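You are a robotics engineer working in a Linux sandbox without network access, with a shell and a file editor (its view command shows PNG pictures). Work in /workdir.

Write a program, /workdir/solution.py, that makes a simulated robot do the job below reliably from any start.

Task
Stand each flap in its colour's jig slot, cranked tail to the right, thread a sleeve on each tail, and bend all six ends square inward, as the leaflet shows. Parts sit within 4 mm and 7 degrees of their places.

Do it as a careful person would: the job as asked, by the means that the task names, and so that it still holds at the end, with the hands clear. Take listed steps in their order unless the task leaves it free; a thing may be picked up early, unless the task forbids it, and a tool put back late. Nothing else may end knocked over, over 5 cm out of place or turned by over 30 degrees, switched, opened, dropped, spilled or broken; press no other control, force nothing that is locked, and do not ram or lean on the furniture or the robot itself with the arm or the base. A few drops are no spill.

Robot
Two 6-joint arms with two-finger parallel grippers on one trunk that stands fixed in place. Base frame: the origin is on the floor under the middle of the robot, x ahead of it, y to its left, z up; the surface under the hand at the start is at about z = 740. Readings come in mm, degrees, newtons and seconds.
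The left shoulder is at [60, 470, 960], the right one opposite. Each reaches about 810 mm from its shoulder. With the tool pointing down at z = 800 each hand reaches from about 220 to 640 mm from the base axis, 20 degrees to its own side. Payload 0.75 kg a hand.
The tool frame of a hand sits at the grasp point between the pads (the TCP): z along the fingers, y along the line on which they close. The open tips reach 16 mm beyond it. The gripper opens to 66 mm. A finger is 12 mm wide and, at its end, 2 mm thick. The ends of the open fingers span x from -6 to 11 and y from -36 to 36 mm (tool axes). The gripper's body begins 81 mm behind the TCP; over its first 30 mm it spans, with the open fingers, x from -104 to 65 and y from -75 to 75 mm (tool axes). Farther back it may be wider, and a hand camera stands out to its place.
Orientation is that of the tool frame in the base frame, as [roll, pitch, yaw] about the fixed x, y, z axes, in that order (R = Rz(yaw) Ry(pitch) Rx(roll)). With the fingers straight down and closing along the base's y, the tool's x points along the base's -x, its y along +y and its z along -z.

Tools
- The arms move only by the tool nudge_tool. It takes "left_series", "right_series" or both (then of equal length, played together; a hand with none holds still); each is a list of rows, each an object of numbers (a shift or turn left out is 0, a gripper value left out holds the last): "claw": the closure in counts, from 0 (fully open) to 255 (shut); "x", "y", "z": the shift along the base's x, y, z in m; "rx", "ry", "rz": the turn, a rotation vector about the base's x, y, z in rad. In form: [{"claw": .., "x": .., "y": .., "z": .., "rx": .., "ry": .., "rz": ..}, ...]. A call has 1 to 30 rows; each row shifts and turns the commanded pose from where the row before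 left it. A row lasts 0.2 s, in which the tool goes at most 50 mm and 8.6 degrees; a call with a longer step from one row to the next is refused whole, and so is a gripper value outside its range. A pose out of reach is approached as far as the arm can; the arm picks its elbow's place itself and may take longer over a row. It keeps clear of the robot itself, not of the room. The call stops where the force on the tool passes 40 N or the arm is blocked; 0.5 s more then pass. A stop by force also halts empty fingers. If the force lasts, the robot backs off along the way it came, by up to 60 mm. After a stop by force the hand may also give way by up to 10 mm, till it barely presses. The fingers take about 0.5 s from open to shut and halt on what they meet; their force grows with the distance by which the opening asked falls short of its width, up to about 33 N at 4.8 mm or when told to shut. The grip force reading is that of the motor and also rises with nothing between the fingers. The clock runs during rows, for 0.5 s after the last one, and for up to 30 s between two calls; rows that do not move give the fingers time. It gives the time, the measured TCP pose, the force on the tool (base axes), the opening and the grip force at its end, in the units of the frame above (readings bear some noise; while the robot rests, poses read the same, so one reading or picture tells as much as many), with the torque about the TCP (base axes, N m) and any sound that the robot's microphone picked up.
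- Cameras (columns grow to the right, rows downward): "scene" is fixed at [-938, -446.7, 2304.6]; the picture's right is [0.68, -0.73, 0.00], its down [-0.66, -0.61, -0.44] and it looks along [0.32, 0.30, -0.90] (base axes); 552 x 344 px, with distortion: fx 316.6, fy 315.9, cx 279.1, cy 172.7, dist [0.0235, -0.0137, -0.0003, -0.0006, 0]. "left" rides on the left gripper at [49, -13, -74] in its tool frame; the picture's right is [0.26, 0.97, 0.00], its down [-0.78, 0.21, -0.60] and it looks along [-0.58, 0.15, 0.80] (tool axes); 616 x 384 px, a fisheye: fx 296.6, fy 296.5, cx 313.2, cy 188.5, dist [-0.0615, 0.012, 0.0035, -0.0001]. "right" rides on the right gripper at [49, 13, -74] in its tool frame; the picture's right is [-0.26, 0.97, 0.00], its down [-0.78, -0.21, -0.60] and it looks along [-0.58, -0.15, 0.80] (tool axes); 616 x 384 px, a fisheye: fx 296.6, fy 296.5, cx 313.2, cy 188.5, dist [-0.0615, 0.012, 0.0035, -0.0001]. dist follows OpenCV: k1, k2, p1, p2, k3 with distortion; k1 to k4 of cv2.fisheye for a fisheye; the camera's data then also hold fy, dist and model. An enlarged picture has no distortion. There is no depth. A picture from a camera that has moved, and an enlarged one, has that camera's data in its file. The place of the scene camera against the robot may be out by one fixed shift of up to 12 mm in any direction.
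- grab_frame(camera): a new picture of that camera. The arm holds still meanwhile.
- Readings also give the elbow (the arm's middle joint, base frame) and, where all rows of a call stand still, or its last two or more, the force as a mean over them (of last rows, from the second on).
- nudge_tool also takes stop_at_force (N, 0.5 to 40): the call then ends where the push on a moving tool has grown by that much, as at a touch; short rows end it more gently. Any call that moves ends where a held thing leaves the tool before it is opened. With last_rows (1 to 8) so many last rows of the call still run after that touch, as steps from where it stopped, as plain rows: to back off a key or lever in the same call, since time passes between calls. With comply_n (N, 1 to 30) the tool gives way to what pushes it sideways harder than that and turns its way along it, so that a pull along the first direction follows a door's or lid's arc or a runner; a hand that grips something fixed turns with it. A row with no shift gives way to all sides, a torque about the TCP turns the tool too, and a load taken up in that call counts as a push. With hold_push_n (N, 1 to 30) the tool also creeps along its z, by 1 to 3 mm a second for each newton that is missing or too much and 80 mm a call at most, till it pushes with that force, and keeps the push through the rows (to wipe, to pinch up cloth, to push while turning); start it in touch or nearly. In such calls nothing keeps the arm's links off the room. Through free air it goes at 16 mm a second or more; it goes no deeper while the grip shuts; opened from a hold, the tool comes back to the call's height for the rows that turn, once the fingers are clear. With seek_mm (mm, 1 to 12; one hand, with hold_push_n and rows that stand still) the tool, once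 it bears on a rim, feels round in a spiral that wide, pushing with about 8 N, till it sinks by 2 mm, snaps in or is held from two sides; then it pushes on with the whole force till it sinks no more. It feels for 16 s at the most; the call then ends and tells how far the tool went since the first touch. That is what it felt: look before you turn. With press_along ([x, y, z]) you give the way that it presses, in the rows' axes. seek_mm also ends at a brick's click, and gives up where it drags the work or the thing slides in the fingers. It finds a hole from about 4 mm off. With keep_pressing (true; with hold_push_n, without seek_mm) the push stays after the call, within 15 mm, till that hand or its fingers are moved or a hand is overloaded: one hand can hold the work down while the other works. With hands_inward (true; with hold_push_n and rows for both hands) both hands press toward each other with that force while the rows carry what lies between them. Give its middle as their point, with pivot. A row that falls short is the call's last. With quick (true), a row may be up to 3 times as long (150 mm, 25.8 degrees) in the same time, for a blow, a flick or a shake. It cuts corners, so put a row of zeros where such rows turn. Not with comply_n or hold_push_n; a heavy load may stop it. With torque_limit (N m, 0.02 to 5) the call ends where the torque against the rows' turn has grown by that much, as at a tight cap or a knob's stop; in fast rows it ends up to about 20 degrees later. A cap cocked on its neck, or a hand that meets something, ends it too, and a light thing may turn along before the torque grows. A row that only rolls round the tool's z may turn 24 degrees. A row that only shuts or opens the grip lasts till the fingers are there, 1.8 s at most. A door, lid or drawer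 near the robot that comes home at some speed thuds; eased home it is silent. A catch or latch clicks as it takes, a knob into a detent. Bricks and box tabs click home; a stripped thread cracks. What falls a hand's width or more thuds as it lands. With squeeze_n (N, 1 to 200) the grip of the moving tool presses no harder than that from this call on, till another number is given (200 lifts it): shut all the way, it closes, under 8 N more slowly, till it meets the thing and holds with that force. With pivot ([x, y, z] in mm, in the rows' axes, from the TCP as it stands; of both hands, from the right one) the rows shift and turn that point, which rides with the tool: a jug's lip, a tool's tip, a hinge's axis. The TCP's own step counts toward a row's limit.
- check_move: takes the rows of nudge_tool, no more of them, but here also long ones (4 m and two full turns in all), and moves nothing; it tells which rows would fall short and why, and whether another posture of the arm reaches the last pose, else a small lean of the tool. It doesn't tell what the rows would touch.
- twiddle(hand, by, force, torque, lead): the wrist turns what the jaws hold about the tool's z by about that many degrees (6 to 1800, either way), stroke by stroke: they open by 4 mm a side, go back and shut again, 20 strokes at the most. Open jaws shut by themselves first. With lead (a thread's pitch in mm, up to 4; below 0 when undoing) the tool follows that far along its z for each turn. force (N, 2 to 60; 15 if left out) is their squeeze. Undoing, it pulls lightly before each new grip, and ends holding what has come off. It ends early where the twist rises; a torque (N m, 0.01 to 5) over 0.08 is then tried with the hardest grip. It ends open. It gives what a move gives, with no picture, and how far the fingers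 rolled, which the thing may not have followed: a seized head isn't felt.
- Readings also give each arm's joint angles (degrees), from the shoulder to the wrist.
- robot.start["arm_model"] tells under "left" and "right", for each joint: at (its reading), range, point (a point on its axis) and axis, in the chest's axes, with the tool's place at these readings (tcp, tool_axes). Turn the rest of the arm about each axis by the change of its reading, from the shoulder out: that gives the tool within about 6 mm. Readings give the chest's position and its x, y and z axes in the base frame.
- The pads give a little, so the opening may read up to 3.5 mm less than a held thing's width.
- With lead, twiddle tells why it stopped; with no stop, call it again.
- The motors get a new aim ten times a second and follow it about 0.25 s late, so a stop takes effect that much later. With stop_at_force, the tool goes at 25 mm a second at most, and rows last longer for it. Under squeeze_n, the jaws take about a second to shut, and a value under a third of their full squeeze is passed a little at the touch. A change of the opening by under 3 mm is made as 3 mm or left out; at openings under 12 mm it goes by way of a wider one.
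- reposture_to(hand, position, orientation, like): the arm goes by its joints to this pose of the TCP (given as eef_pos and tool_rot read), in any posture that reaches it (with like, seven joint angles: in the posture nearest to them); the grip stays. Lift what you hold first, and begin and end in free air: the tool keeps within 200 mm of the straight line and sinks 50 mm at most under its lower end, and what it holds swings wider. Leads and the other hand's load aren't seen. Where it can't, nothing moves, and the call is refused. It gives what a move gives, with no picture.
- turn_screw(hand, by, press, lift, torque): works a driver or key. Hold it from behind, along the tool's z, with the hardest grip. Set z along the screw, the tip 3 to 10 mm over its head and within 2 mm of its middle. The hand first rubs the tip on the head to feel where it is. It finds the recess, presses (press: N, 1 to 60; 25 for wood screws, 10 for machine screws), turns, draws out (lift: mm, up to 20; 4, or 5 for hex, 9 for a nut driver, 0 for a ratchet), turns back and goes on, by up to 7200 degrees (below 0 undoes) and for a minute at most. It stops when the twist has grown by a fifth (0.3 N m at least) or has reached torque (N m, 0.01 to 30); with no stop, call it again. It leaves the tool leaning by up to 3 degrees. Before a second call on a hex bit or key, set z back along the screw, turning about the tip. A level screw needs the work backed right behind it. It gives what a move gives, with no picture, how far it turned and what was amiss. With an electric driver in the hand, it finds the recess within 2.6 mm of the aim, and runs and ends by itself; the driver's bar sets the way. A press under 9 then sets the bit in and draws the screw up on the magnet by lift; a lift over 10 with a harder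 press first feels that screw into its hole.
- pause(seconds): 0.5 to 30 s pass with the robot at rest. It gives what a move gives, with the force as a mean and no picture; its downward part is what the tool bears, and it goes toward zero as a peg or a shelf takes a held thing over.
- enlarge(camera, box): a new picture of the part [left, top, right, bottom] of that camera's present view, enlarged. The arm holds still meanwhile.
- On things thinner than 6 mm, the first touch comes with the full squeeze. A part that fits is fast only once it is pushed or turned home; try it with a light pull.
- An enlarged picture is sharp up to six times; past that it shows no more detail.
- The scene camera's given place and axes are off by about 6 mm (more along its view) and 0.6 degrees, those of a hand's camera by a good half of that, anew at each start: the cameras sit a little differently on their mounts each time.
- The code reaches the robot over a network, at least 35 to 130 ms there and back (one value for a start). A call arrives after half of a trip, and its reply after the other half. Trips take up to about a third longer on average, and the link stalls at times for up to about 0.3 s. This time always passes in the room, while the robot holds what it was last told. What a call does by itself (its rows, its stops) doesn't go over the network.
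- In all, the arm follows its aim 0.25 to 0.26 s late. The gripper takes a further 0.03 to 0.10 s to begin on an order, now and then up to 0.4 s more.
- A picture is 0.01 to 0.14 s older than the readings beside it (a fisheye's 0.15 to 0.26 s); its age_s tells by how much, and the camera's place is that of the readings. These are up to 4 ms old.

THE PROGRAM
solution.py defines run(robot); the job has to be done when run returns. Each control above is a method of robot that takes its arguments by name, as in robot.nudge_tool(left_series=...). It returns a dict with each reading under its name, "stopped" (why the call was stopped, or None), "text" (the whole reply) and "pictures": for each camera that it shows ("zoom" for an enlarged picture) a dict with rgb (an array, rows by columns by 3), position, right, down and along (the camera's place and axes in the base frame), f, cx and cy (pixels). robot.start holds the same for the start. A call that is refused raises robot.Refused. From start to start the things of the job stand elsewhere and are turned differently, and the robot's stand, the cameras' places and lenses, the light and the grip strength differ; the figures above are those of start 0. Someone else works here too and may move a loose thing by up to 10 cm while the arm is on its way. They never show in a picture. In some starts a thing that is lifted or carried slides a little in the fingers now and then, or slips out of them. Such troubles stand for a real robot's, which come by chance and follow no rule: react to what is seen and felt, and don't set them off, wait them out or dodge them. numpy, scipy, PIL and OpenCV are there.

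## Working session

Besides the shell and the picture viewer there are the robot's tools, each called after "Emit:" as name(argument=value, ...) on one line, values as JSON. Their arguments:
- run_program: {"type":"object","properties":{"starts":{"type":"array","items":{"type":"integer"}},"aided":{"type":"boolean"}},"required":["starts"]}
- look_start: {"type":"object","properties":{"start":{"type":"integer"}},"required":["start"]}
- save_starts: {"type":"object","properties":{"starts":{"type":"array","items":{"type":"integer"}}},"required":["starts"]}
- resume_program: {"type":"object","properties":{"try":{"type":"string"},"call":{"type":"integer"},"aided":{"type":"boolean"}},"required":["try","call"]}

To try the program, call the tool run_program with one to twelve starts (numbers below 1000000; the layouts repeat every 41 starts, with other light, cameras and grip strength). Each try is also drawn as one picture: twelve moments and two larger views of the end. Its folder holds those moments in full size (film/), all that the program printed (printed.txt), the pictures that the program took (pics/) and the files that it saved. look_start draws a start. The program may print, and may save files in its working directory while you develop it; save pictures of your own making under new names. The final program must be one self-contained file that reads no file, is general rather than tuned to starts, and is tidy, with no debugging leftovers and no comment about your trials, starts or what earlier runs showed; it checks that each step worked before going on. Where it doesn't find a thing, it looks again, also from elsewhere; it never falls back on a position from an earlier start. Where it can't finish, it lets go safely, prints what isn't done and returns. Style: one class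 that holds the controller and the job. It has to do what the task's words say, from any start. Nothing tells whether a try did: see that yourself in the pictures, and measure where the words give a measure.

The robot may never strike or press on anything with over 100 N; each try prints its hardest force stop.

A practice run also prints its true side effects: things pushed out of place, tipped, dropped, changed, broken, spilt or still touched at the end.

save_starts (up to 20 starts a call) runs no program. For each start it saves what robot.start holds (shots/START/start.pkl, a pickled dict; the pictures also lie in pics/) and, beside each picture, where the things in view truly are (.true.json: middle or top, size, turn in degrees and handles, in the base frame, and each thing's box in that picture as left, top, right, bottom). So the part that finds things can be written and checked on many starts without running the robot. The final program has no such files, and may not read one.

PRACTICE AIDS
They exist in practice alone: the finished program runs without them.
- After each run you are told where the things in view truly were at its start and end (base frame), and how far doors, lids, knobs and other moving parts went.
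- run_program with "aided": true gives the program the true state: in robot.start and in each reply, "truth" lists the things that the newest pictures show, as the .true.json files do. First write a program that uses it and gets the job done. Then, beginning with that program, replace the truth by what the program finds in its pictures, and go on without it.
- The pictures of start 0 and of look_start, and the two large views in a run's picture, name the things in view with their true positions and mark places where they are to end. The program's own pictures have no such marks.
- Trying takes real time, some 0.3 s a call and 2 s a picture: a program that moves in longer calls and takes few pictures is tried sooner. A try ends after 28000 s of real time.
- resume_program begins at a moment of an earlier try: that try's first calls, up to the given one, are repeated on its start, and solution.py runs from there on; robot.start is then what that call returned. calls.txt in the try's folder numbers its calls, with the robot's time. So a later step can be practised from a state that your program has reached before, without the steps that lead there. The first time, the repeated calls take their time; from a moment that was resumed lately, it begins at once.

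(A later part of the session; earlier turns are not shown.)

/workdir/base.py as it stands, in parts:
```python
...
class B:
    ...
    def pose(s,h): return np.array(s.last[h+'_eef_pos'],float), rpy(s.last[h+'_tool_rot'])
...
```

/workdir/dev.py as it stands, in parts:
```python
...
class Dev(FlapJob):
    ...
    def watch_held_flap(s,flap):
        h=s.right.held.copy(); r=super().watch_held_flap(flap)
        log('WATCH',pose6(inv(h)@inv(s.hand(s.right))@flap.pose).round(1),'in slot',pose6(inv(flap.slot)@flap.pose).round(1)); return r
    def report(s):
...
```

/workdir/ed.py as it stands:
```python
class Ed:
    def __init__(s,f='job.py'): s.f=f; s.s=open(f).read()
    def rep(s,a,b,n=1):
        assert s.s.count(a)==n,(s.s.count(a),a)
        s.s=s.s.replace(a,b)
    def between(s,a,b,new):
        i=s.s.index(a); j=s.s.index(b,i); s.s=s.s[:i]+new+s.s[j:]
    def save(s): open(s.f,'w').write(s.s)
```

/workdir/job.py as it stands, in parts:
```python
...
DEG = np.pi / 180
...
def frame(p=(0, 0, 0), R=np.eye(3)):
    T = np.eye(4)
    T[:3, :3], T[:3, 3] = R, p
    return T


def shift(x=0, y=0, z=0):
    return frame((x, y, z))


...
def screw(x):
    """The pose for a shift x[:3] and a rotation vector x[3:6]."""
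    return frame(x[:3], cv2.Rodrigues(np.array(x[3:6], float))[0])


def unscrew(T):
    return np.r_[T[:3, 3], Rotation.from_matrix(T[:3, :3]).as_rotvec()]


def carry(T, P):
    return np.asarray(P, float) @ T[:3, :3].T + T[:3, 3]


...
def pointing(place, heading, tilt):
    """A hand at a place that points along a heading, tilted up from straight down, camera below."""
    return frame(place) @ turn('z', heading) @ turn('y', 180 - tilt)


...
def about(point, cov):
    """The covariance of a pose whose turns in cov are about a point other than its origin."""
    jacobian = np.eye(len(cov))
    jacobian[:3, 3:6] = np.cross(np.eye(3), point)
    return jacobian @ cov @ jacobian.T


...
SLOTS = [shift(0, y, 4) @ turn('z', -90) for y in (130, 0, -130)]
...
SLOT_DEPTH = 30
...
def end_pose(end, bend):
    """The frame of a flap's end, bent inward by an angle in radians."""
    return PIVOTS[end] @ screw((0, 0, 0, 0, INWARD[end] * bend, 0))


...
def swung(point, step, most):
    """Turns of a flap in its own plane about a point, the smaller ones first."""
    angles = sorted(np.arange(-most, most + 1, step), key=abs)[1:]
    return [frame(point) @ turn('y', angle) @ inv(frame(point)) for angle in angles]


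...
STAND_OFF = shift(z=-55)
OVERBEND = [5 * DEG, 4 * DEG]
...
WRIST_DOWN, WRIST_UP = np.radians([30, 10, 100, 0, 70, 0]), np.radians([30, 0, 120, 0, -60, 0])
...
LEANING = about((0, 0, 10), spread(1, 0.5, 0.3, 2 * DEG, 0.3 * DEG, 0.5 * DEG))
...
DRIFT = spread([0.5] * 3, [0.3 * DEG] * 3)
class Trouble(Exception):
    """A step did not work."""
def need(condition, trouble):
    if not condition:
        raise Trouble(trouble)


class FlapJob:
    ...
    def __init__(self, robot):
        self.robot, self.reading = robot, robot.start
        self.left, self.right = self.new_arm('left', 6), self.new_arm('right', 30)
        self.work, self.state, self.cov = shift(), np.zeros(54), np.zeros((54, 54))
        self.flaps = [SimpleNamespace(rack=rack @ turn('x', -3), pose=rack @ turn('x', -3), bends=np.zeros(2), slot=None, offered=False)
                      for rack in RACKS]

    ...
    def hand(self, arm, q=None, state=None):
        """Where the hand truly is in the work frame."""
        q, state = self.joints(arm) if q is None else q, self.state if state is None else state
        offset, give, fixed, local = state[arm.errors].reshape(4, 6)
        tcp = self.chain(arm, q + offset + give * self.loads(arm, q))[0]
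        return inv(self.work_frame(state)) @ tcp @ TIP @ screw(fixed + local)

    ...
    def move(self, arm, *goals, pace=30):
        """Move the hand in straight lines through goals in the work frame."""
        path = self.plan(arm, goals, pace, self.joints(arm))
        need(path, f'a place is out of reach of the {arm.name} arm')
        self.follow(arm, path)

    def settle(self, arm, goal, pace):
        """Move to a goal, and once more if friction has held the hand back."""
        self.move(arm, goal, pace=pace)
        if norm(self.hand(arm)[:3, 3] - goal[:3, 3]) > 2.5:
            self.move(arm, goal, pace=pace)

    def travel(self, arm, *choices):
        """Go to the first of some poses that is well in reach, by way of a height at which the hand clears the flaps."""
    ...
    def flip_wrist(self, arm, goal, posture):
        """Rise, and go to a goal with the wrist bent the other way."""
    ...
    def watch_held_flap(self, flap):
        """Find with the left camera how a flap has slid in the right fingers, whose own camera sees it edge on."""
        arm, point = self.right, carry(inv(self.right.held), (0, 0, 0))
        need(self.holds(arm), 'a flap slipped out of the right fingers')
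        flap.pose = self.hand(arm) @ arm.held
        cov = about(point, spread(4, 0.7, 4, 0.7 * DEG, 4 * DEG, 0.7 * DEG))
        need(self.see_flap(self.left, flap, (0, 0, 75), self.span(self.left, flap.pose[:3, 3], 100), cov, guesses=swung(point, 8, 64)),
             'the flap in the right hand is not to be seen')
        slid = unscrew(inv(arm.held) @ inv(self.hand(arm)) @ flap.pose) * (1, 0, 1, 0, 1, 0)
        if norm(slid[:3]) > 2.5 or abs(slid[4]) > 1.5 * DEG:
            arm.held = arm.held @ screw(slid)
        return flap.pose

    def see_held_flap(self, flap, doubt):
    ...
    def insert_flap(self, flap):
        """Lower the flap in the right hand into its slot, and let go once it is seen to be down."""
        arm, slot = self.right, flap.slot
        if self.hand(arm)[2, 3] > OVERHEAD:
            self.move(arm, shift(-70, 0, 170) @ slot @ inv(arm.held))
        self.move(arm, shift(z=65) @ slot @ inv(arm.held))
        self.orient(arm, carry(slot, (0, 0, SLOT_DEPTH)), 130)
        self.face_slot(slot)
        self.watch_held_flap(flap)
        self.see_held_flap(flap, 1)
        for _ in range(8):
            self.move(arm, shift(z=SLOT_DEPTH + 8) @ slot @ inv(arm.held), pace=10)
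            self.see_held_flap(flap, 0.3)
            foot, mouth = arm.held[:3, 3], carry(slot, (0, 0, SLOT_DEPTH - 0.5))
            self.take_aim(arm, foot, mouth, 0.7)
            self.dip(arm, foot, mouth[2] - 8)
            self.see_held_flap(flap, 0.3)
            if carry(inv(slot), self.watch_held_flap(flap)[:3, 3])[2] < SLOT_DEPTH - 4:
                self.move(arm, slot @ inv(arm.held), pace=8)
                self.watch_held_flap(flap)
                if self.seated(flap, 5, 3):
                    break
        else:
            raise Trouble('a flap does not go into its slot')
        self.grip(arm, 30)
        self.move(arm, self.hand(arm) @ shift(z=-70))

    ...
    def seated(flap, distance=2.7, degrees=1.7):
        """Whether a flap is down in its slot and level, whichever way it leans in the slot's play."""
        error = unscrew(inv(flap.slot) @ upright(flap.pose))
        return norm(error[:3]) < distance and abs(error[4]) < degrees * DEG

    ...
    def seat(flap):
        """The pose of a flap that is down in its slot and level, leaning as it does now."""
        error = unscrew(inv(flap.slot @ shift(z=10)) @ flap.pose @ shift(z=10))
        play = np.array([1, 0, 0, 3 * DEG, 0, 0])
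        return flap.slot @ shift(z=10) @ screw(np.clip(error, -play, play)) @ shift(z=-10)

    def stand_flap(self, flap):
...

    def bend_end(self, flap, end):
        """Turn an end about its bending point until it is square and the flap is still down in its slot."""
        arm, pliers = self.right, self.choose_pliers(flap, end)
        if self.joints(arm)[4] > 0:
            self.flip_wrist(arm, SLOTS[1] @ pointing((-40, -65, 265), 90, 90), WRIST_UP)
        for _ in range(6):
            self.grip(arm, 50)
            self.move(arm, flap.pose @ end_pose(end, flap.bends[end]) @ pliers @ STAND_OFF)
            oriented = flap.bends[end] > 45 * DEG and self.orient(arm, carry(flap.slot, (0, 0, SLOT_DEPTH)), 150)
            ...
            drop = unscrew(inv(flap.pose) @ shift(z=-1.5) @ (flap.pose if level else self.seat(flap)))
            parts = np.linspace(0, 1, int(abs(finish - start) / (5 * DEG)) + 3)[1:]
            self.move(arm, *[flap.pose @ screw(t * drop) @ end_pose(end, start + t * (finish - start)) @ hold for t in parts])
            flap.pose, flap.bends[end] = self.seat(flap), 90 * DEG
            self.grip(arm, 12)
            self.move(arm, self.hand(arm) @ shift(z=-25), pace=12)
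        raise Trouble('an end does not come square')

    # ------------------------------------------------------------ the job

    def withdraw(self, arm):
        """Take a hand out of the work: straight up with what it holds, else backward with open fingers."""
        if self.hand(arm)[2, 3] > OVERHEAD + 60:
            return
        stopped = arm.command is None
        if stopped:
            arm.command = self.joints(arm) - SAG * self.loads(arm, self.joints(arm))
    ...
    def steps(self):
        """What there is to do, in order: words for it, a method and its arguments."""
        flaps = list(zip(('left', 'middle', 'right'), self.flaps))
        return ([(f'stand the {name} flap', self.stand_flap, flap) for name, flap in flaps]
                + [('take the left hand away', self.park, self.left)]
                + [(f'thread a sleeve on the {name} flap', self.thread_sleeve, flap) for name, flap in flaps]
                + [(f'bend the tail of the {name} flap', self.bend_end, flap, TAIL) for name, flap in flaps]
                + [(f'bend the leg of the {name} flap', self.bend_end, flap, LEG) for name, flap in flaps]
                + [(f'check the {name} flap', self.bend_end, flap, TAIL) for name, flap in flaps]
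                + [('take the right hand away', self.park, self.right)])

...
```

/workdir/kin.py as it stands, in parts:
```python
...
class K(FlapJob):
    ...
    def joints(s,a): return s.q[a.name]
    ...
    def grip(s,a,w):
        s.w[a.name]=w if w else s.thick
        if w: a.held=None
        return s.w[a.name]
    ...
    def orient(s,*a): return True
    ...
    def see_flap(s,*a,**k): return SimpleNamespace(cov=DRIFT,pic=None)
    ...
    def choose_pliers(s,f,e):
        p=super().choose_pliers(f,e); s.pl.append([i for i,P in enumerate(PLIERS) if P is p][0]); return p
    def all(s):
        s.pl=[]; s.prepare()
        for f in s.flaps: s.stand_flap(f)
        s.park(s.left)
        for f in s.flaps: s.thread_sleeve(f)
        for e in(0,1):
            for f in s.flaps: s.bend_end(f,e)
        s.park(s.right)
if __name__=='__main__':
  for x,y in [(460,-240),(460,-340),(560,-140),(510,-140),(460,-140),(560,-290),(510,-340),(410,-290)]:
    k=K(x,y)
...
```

```bash
cd /workdir && python - <<'EOF'
from ed import Ed
e=Ed()
e.rep('''        """Find with the left camera how a flap has slid in the right fingers, whose own camera sees it edge on."""''','''        """Find with the left camera how a flap sits in the right fingers, whose own camera sees it edge on.

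        Give the place of its foot in the frame of its slot.
        """''')
e.rep('''        slid = unscrew(inv(arm.held) @ inv(self.hand(arm)) @ flap.pose) * (1, 0, 1, 0, 1, 0)
        if norm(slid[:3]) > 2.5 or abs(slid[4]) > 1.5 * DEG:
            arm.held = arm.held @ screw(slid)
        return flap.pose
''','''        slid = unscrew(inv(arm.held) @ inv(self.hand(arm)) @ flap.pose) * (1, 0, 1, 0, 1, 0)
        arm.held = arm.held @ screw(slid)
        return carry(inv(flap.slot), flap.pose[:3, 3])
''')
e.rep('''            if carry(inv(slot), self.watch_held_flap(flap)[:3, 3])[2] < SLOT_DEPTH - 4:
                self.move(arm, slot @ inv(arm.held), pace=8)
                self.watch_held_flap(flap)
                if self.seated(flap, 5, 3):
                    break
''','''            along, _, height = self.watch_held_flap(flap)
            if height > SLOT_DEPTH - 4:
                continue
            for _ in range(3):
                if abs(along) > 1.2:
                    self.move(arm, shift(z=SLOT_DEPTH - 9) @ slot @ inv(arm.held), pace=8)
                    along = self.watch_held_flap(flap)[0]
            self.move(arm, slot @ inv(arm.held), pace=8)
            self.watch_held_flap(flap)
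            if self.seated(flap, 5, 3):
                break
''')
e.between("    def bend_end(self","    # ------------------------------------------------------------ the job",'''    def is_square(self, flap, end):
        """Look at an end; tell whether it is bent square and the flap is still down in its slot."""
        oriented = flap.bends[end] > 45 * DEG and self.orient(self.right, carry(flap.slot, (0, 0, SLOT_DEPTH)), 150)
        need(self.see_flap(self.right, flap, (0, 0, 115), 150, LEANING + about((0, 0, 120), 9 * DRIFT),
                           np.where(np.arange(2) == end, 4, 1), swung((0, 0, 10), 3, 12)), 'an end is not to be seen')
        flap.askew = oriented and not self.seated(flap)
        return abs(flap.bends[end] - 90 * DEG) < 3 * DEG and not flap.askew

    def pinch_end(self, on_end, pliers):
        """Shut the fingers on an end; give the hand's pose on it as they then hold it."""
        arm = self.right
        for deeper in (0, -2, 2):
            self.grip(arm, 20)
            self.settle(arm, on_end @ pliers @ shift(z=deeper), 12)
            if self.grip(arm, 0) > 0.25:
                hold = frame(carry(inv(on_end), self.hand(arm)[:3, 3]), pliers[:3, :3])
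                return hold @ shift(y=carry(inv(hold), pliers[:3, 3])[1])
        raise Trouble('the fingers missed an end')

    def bend_end(self, flap, end):
        """Turn an end about its bending point, a little too far for its spring, until it is seen to be square."""
        arm, pliers = self.right, self.choose_pliers(flap, end)
        if self.joints(arm)[4] > 0:
            self.flip_wrist(arm, SLOTS[1] @ pointing((-40, -65, 265), 90, 90), WRIST_UP)
        self.grip(arm, 50)
        self.travel(arm, flap.pose @ end_pose(end, flap.bends[end]) @ pliers @ STAND_OFF)
        for _ in range(6):
            if self.is_square(flap, end):
                return
            start = flap.bends[end]
            finish = 90 * DEG + np.clip(90 * DEG - start, -OVERBEND[end], OVERBEND[end])
            hold = self.pinch_end(flap.pose @ end_pose(end, start), pliers)
            drop = unscrew(inv(flap.pose) @ shift(z=-1.5) @ (self.seat(flap) if flap.askew else flap.pose))
            parts = np.linspace(0, 1, int(abs(finish - start) / (5 * DEG)) + 3)[1:]
            self.move(arm, *[flap.pose @ screw(t * drop) @ end_pose(end, start + t * (finish - start)) @ hold for t in parts])
            flap.pose, flap.bends[end] = self.seat(flap), 90 * DEG
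            self.grip(arm, 12)
            self.move(arm, self.hand(arm) @ shift(z=-25), pace=12)
            self.grip(arm, 50)
            self.move(arm, flap.pose @ end_pose(end, flap.bends[end]) @ pliers @ STAND_OFF)
        raise Trouble('an end does not come square')

''')
e.rep("for name, flap in flaps]\n                + [('take the right","for name, flap in reversed(flaps)]\n                + [('take the right")
e.rep("slot=None, offered=False)","slot=None, offered=False, askew=False)")
e.save()
d=Ed('dev.py')
d.rep("WATCH',pose6","WATCH',pose6")
d.save()
k=Ed('kin.py')
k.between("        for f in s.flaps: s.stand_flap(f)","if __name__","        for _,f,*a in s.steps(): f(*a)\n")
k.rep("[(460,-240),(460,-340),(560,-140),(510,-140),(460,-140),(560,-290),(510,-340),(410,-290)]","[(460,-240),(460,-190),(510,-190),(460,-290),(510,-240),(460,-340),(560,-140),(510,-140),(460,-140),(560,-190),(510,-290)]")
k.save()
EOF
python kin.py
```

```text
460 -240 FAIL bend_end>travel ['320', '320', '380', 's0', 's0', 's0', 0, 0, 0, 0, 0, 0, 0] {'r:bend_end': '8 [ 29.  29. 159.  29. -97. -86.]'}
460 -190 FAIL bend_end>travel ['320', '320', '320', 's0', 's0', 's0', 0, 0, 0, 0, 0, 0, 0] {'l:face_slot': '8 [ 59.  -2. 121. -42.  16.  50.]'}
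510 -190 FAIL bend_end>travel ['380', '320', '320', 's0', 's0', 's0', 0, 0, 0, 0, 0, 0, 0] {'l:face_slot': '8 [ 46.  -9. 123.  10.  16. -12.]'}
460 -290 FAIL bend_end>travel ['320', '320', '440', 's0', 's0', 's0', 0, 0, 2, 0, 0, 1, 2] {}
510 -240 ok ['320', '320', '380', 's0', 's0', 's0', 0, 0, 0, 0, 0, 0, 0, 0, 0] {}
460 -340 ok ['320', '380', '500', 's0', 's0', 's0', 0, 0, 2, 0, 0, 1, 2, 0, 0] {'l:pick_flap': '6 [ 70.  64.  40. -50.  65.  87.]'}
560 -140 FAIL bend_end>travel ['380', '320', '320', 's0', 's0', 's0', 0, 0, 0, 5, 0, 0, 0] {'r:bend_end': '8 [ 59.  62.  47.  92. -56. -70.]', 'r:pinch_end': '7 [ 59.  63.  44.  93. -57. -76.]'}
510 -140 FAIL bend_end>travel ['380', '320', '320', 's0', 's0', 's0', 0, 0, 0, 0, 0, 0, 0] {'r:bend_end': '9 [ 64.  61.  58.  77. -68. -53.]', 'r:pinch_end': '8 [ 64.  62.  57.  77. -68. -58.]'}
460 -140 FAIL bend_end>travel ['380', '320', '320', 's0', 's0', 's0', 0, 0, 0, 0, 0, 0, 0] {}
560 -190 FAIL bend_end>travel ['380', '320', '380', 's0', 's0', 's0', 0, 0, 0, 0, 0, 0, 0] {}
510 -290 ok ['320', '320', '440', 's0', 's0', 's0', 0, 0, 0, 0, 0, 0, 0, 0, 0] {}
```

```bash
cd /workdir && python - <<'EOF'
from ed import Ed
e=Ed()
e.rep('''        self.grip(arm, 50)
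        self.travel(arm, flap.pose @ end_pose(end, flap.bends[end]) @ pliers @ STAND_OFF)
        for _ in range(6):
            if self.is_square(flap, end):
''','''        self.grip(arm, 50)
        self.travel(arm, flap.pose @ end_pose(end, 0) @ pliers @ STAND_OFF)
        for _ in range(6):
            self.move(arm, flap.pose @ end_pose(end, flap.bends[end]) @ pliers @ STAND_OFF)
            if self.is_square(flap, end):
''')
e.rep('''            self.grip(arm, 50)
            self.move(arm, flap.pose @ end_pose(end, flap.bends[end]) @ pliers @ STAND_OFF)
        raise''','''            self.grip(arm, 50)
        raise''')
e.save()
EOF
python kin.py; cp job.py old/job_d.py
```

```text
460 -240 ok ['320', '320', '380', 's0', 's0', 's0', 0, 0, 0, 0, 0, 0, 0, 0, 0] {'r:bend_end': '8 [ 29.  29. 159.  29. -97. -86.]'}
460 -190 ok ['320', '320', '320', 's0', 's0', 's0', 0, 0, 0, 0, 0, 0, 0, 0, 0] {'l:face_slot': '8 [ 59.  -2. 121. -42.  16.  50.]'}
510 -190 ok ['380', '320', '320', 's0', 's0', 's0', 0, 0, 0, 0, 0, 0, 0, 0, 0] {'l:face_slot': '8 [ 46.  -9. 123.  10.  16. -12.]'}
460 -290 ok ['320', '320', '440', 's0', 's0', 's0', 0, 0, 2, 0, 0, 1, 2, 0, 0] {}
510 -240 ok ['320', '320', '380', 's0', 's0', 's0', 0, 0, 0, 0, 0, 0, 0, 0, 0] {}
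460 -340 ok ['320', '380', '500', 's0', 's0', 's0', 0, 0, 2, 0, 0, 1, 2, 0, 0] {'l:pick_flap': '6 [ 70.  64.  40. -50.  65.  87.]'}
560 -140 ok ['380', '320', '320', 's0', 's0', 's0', 0, 0, 0, 5, 0, 0, 0, 0, 0] {'r:bend_end': '8 [ 59.  62.  47.  92. -56. -70.]', 'r:pinch_end': '7 [ 59.  63.  44.  93. -57. -76.]'}
510 -140 ok ['380', '320', '320', 's0', 's0', 's0', 0, 0, 0, 0, 0, 0, 0, 0, 0] {'r:bend_end': '9 [ 64.  61.  58.  77. -68. -53.]', 'r:pinch_end': '8 [ 64.  62.  57.  77. -68. -58.]'}
460 -140 ok ['380', '320', '320', 's0', 's0', 's0', 0, 0, 0, 0, 0, 0, 0, 0, 0] {}
560 -190 ok ['380', '320', '380', 's0', 's0', 's0', 0, 0, 0, 0, 0, 0, 0, 0, 0] {}
510 -290 ok ['320', '320', '440', 's0', 's0', 's0', 0, 0, 0, 0, 0, 0, 0, 0, 0] {}
```

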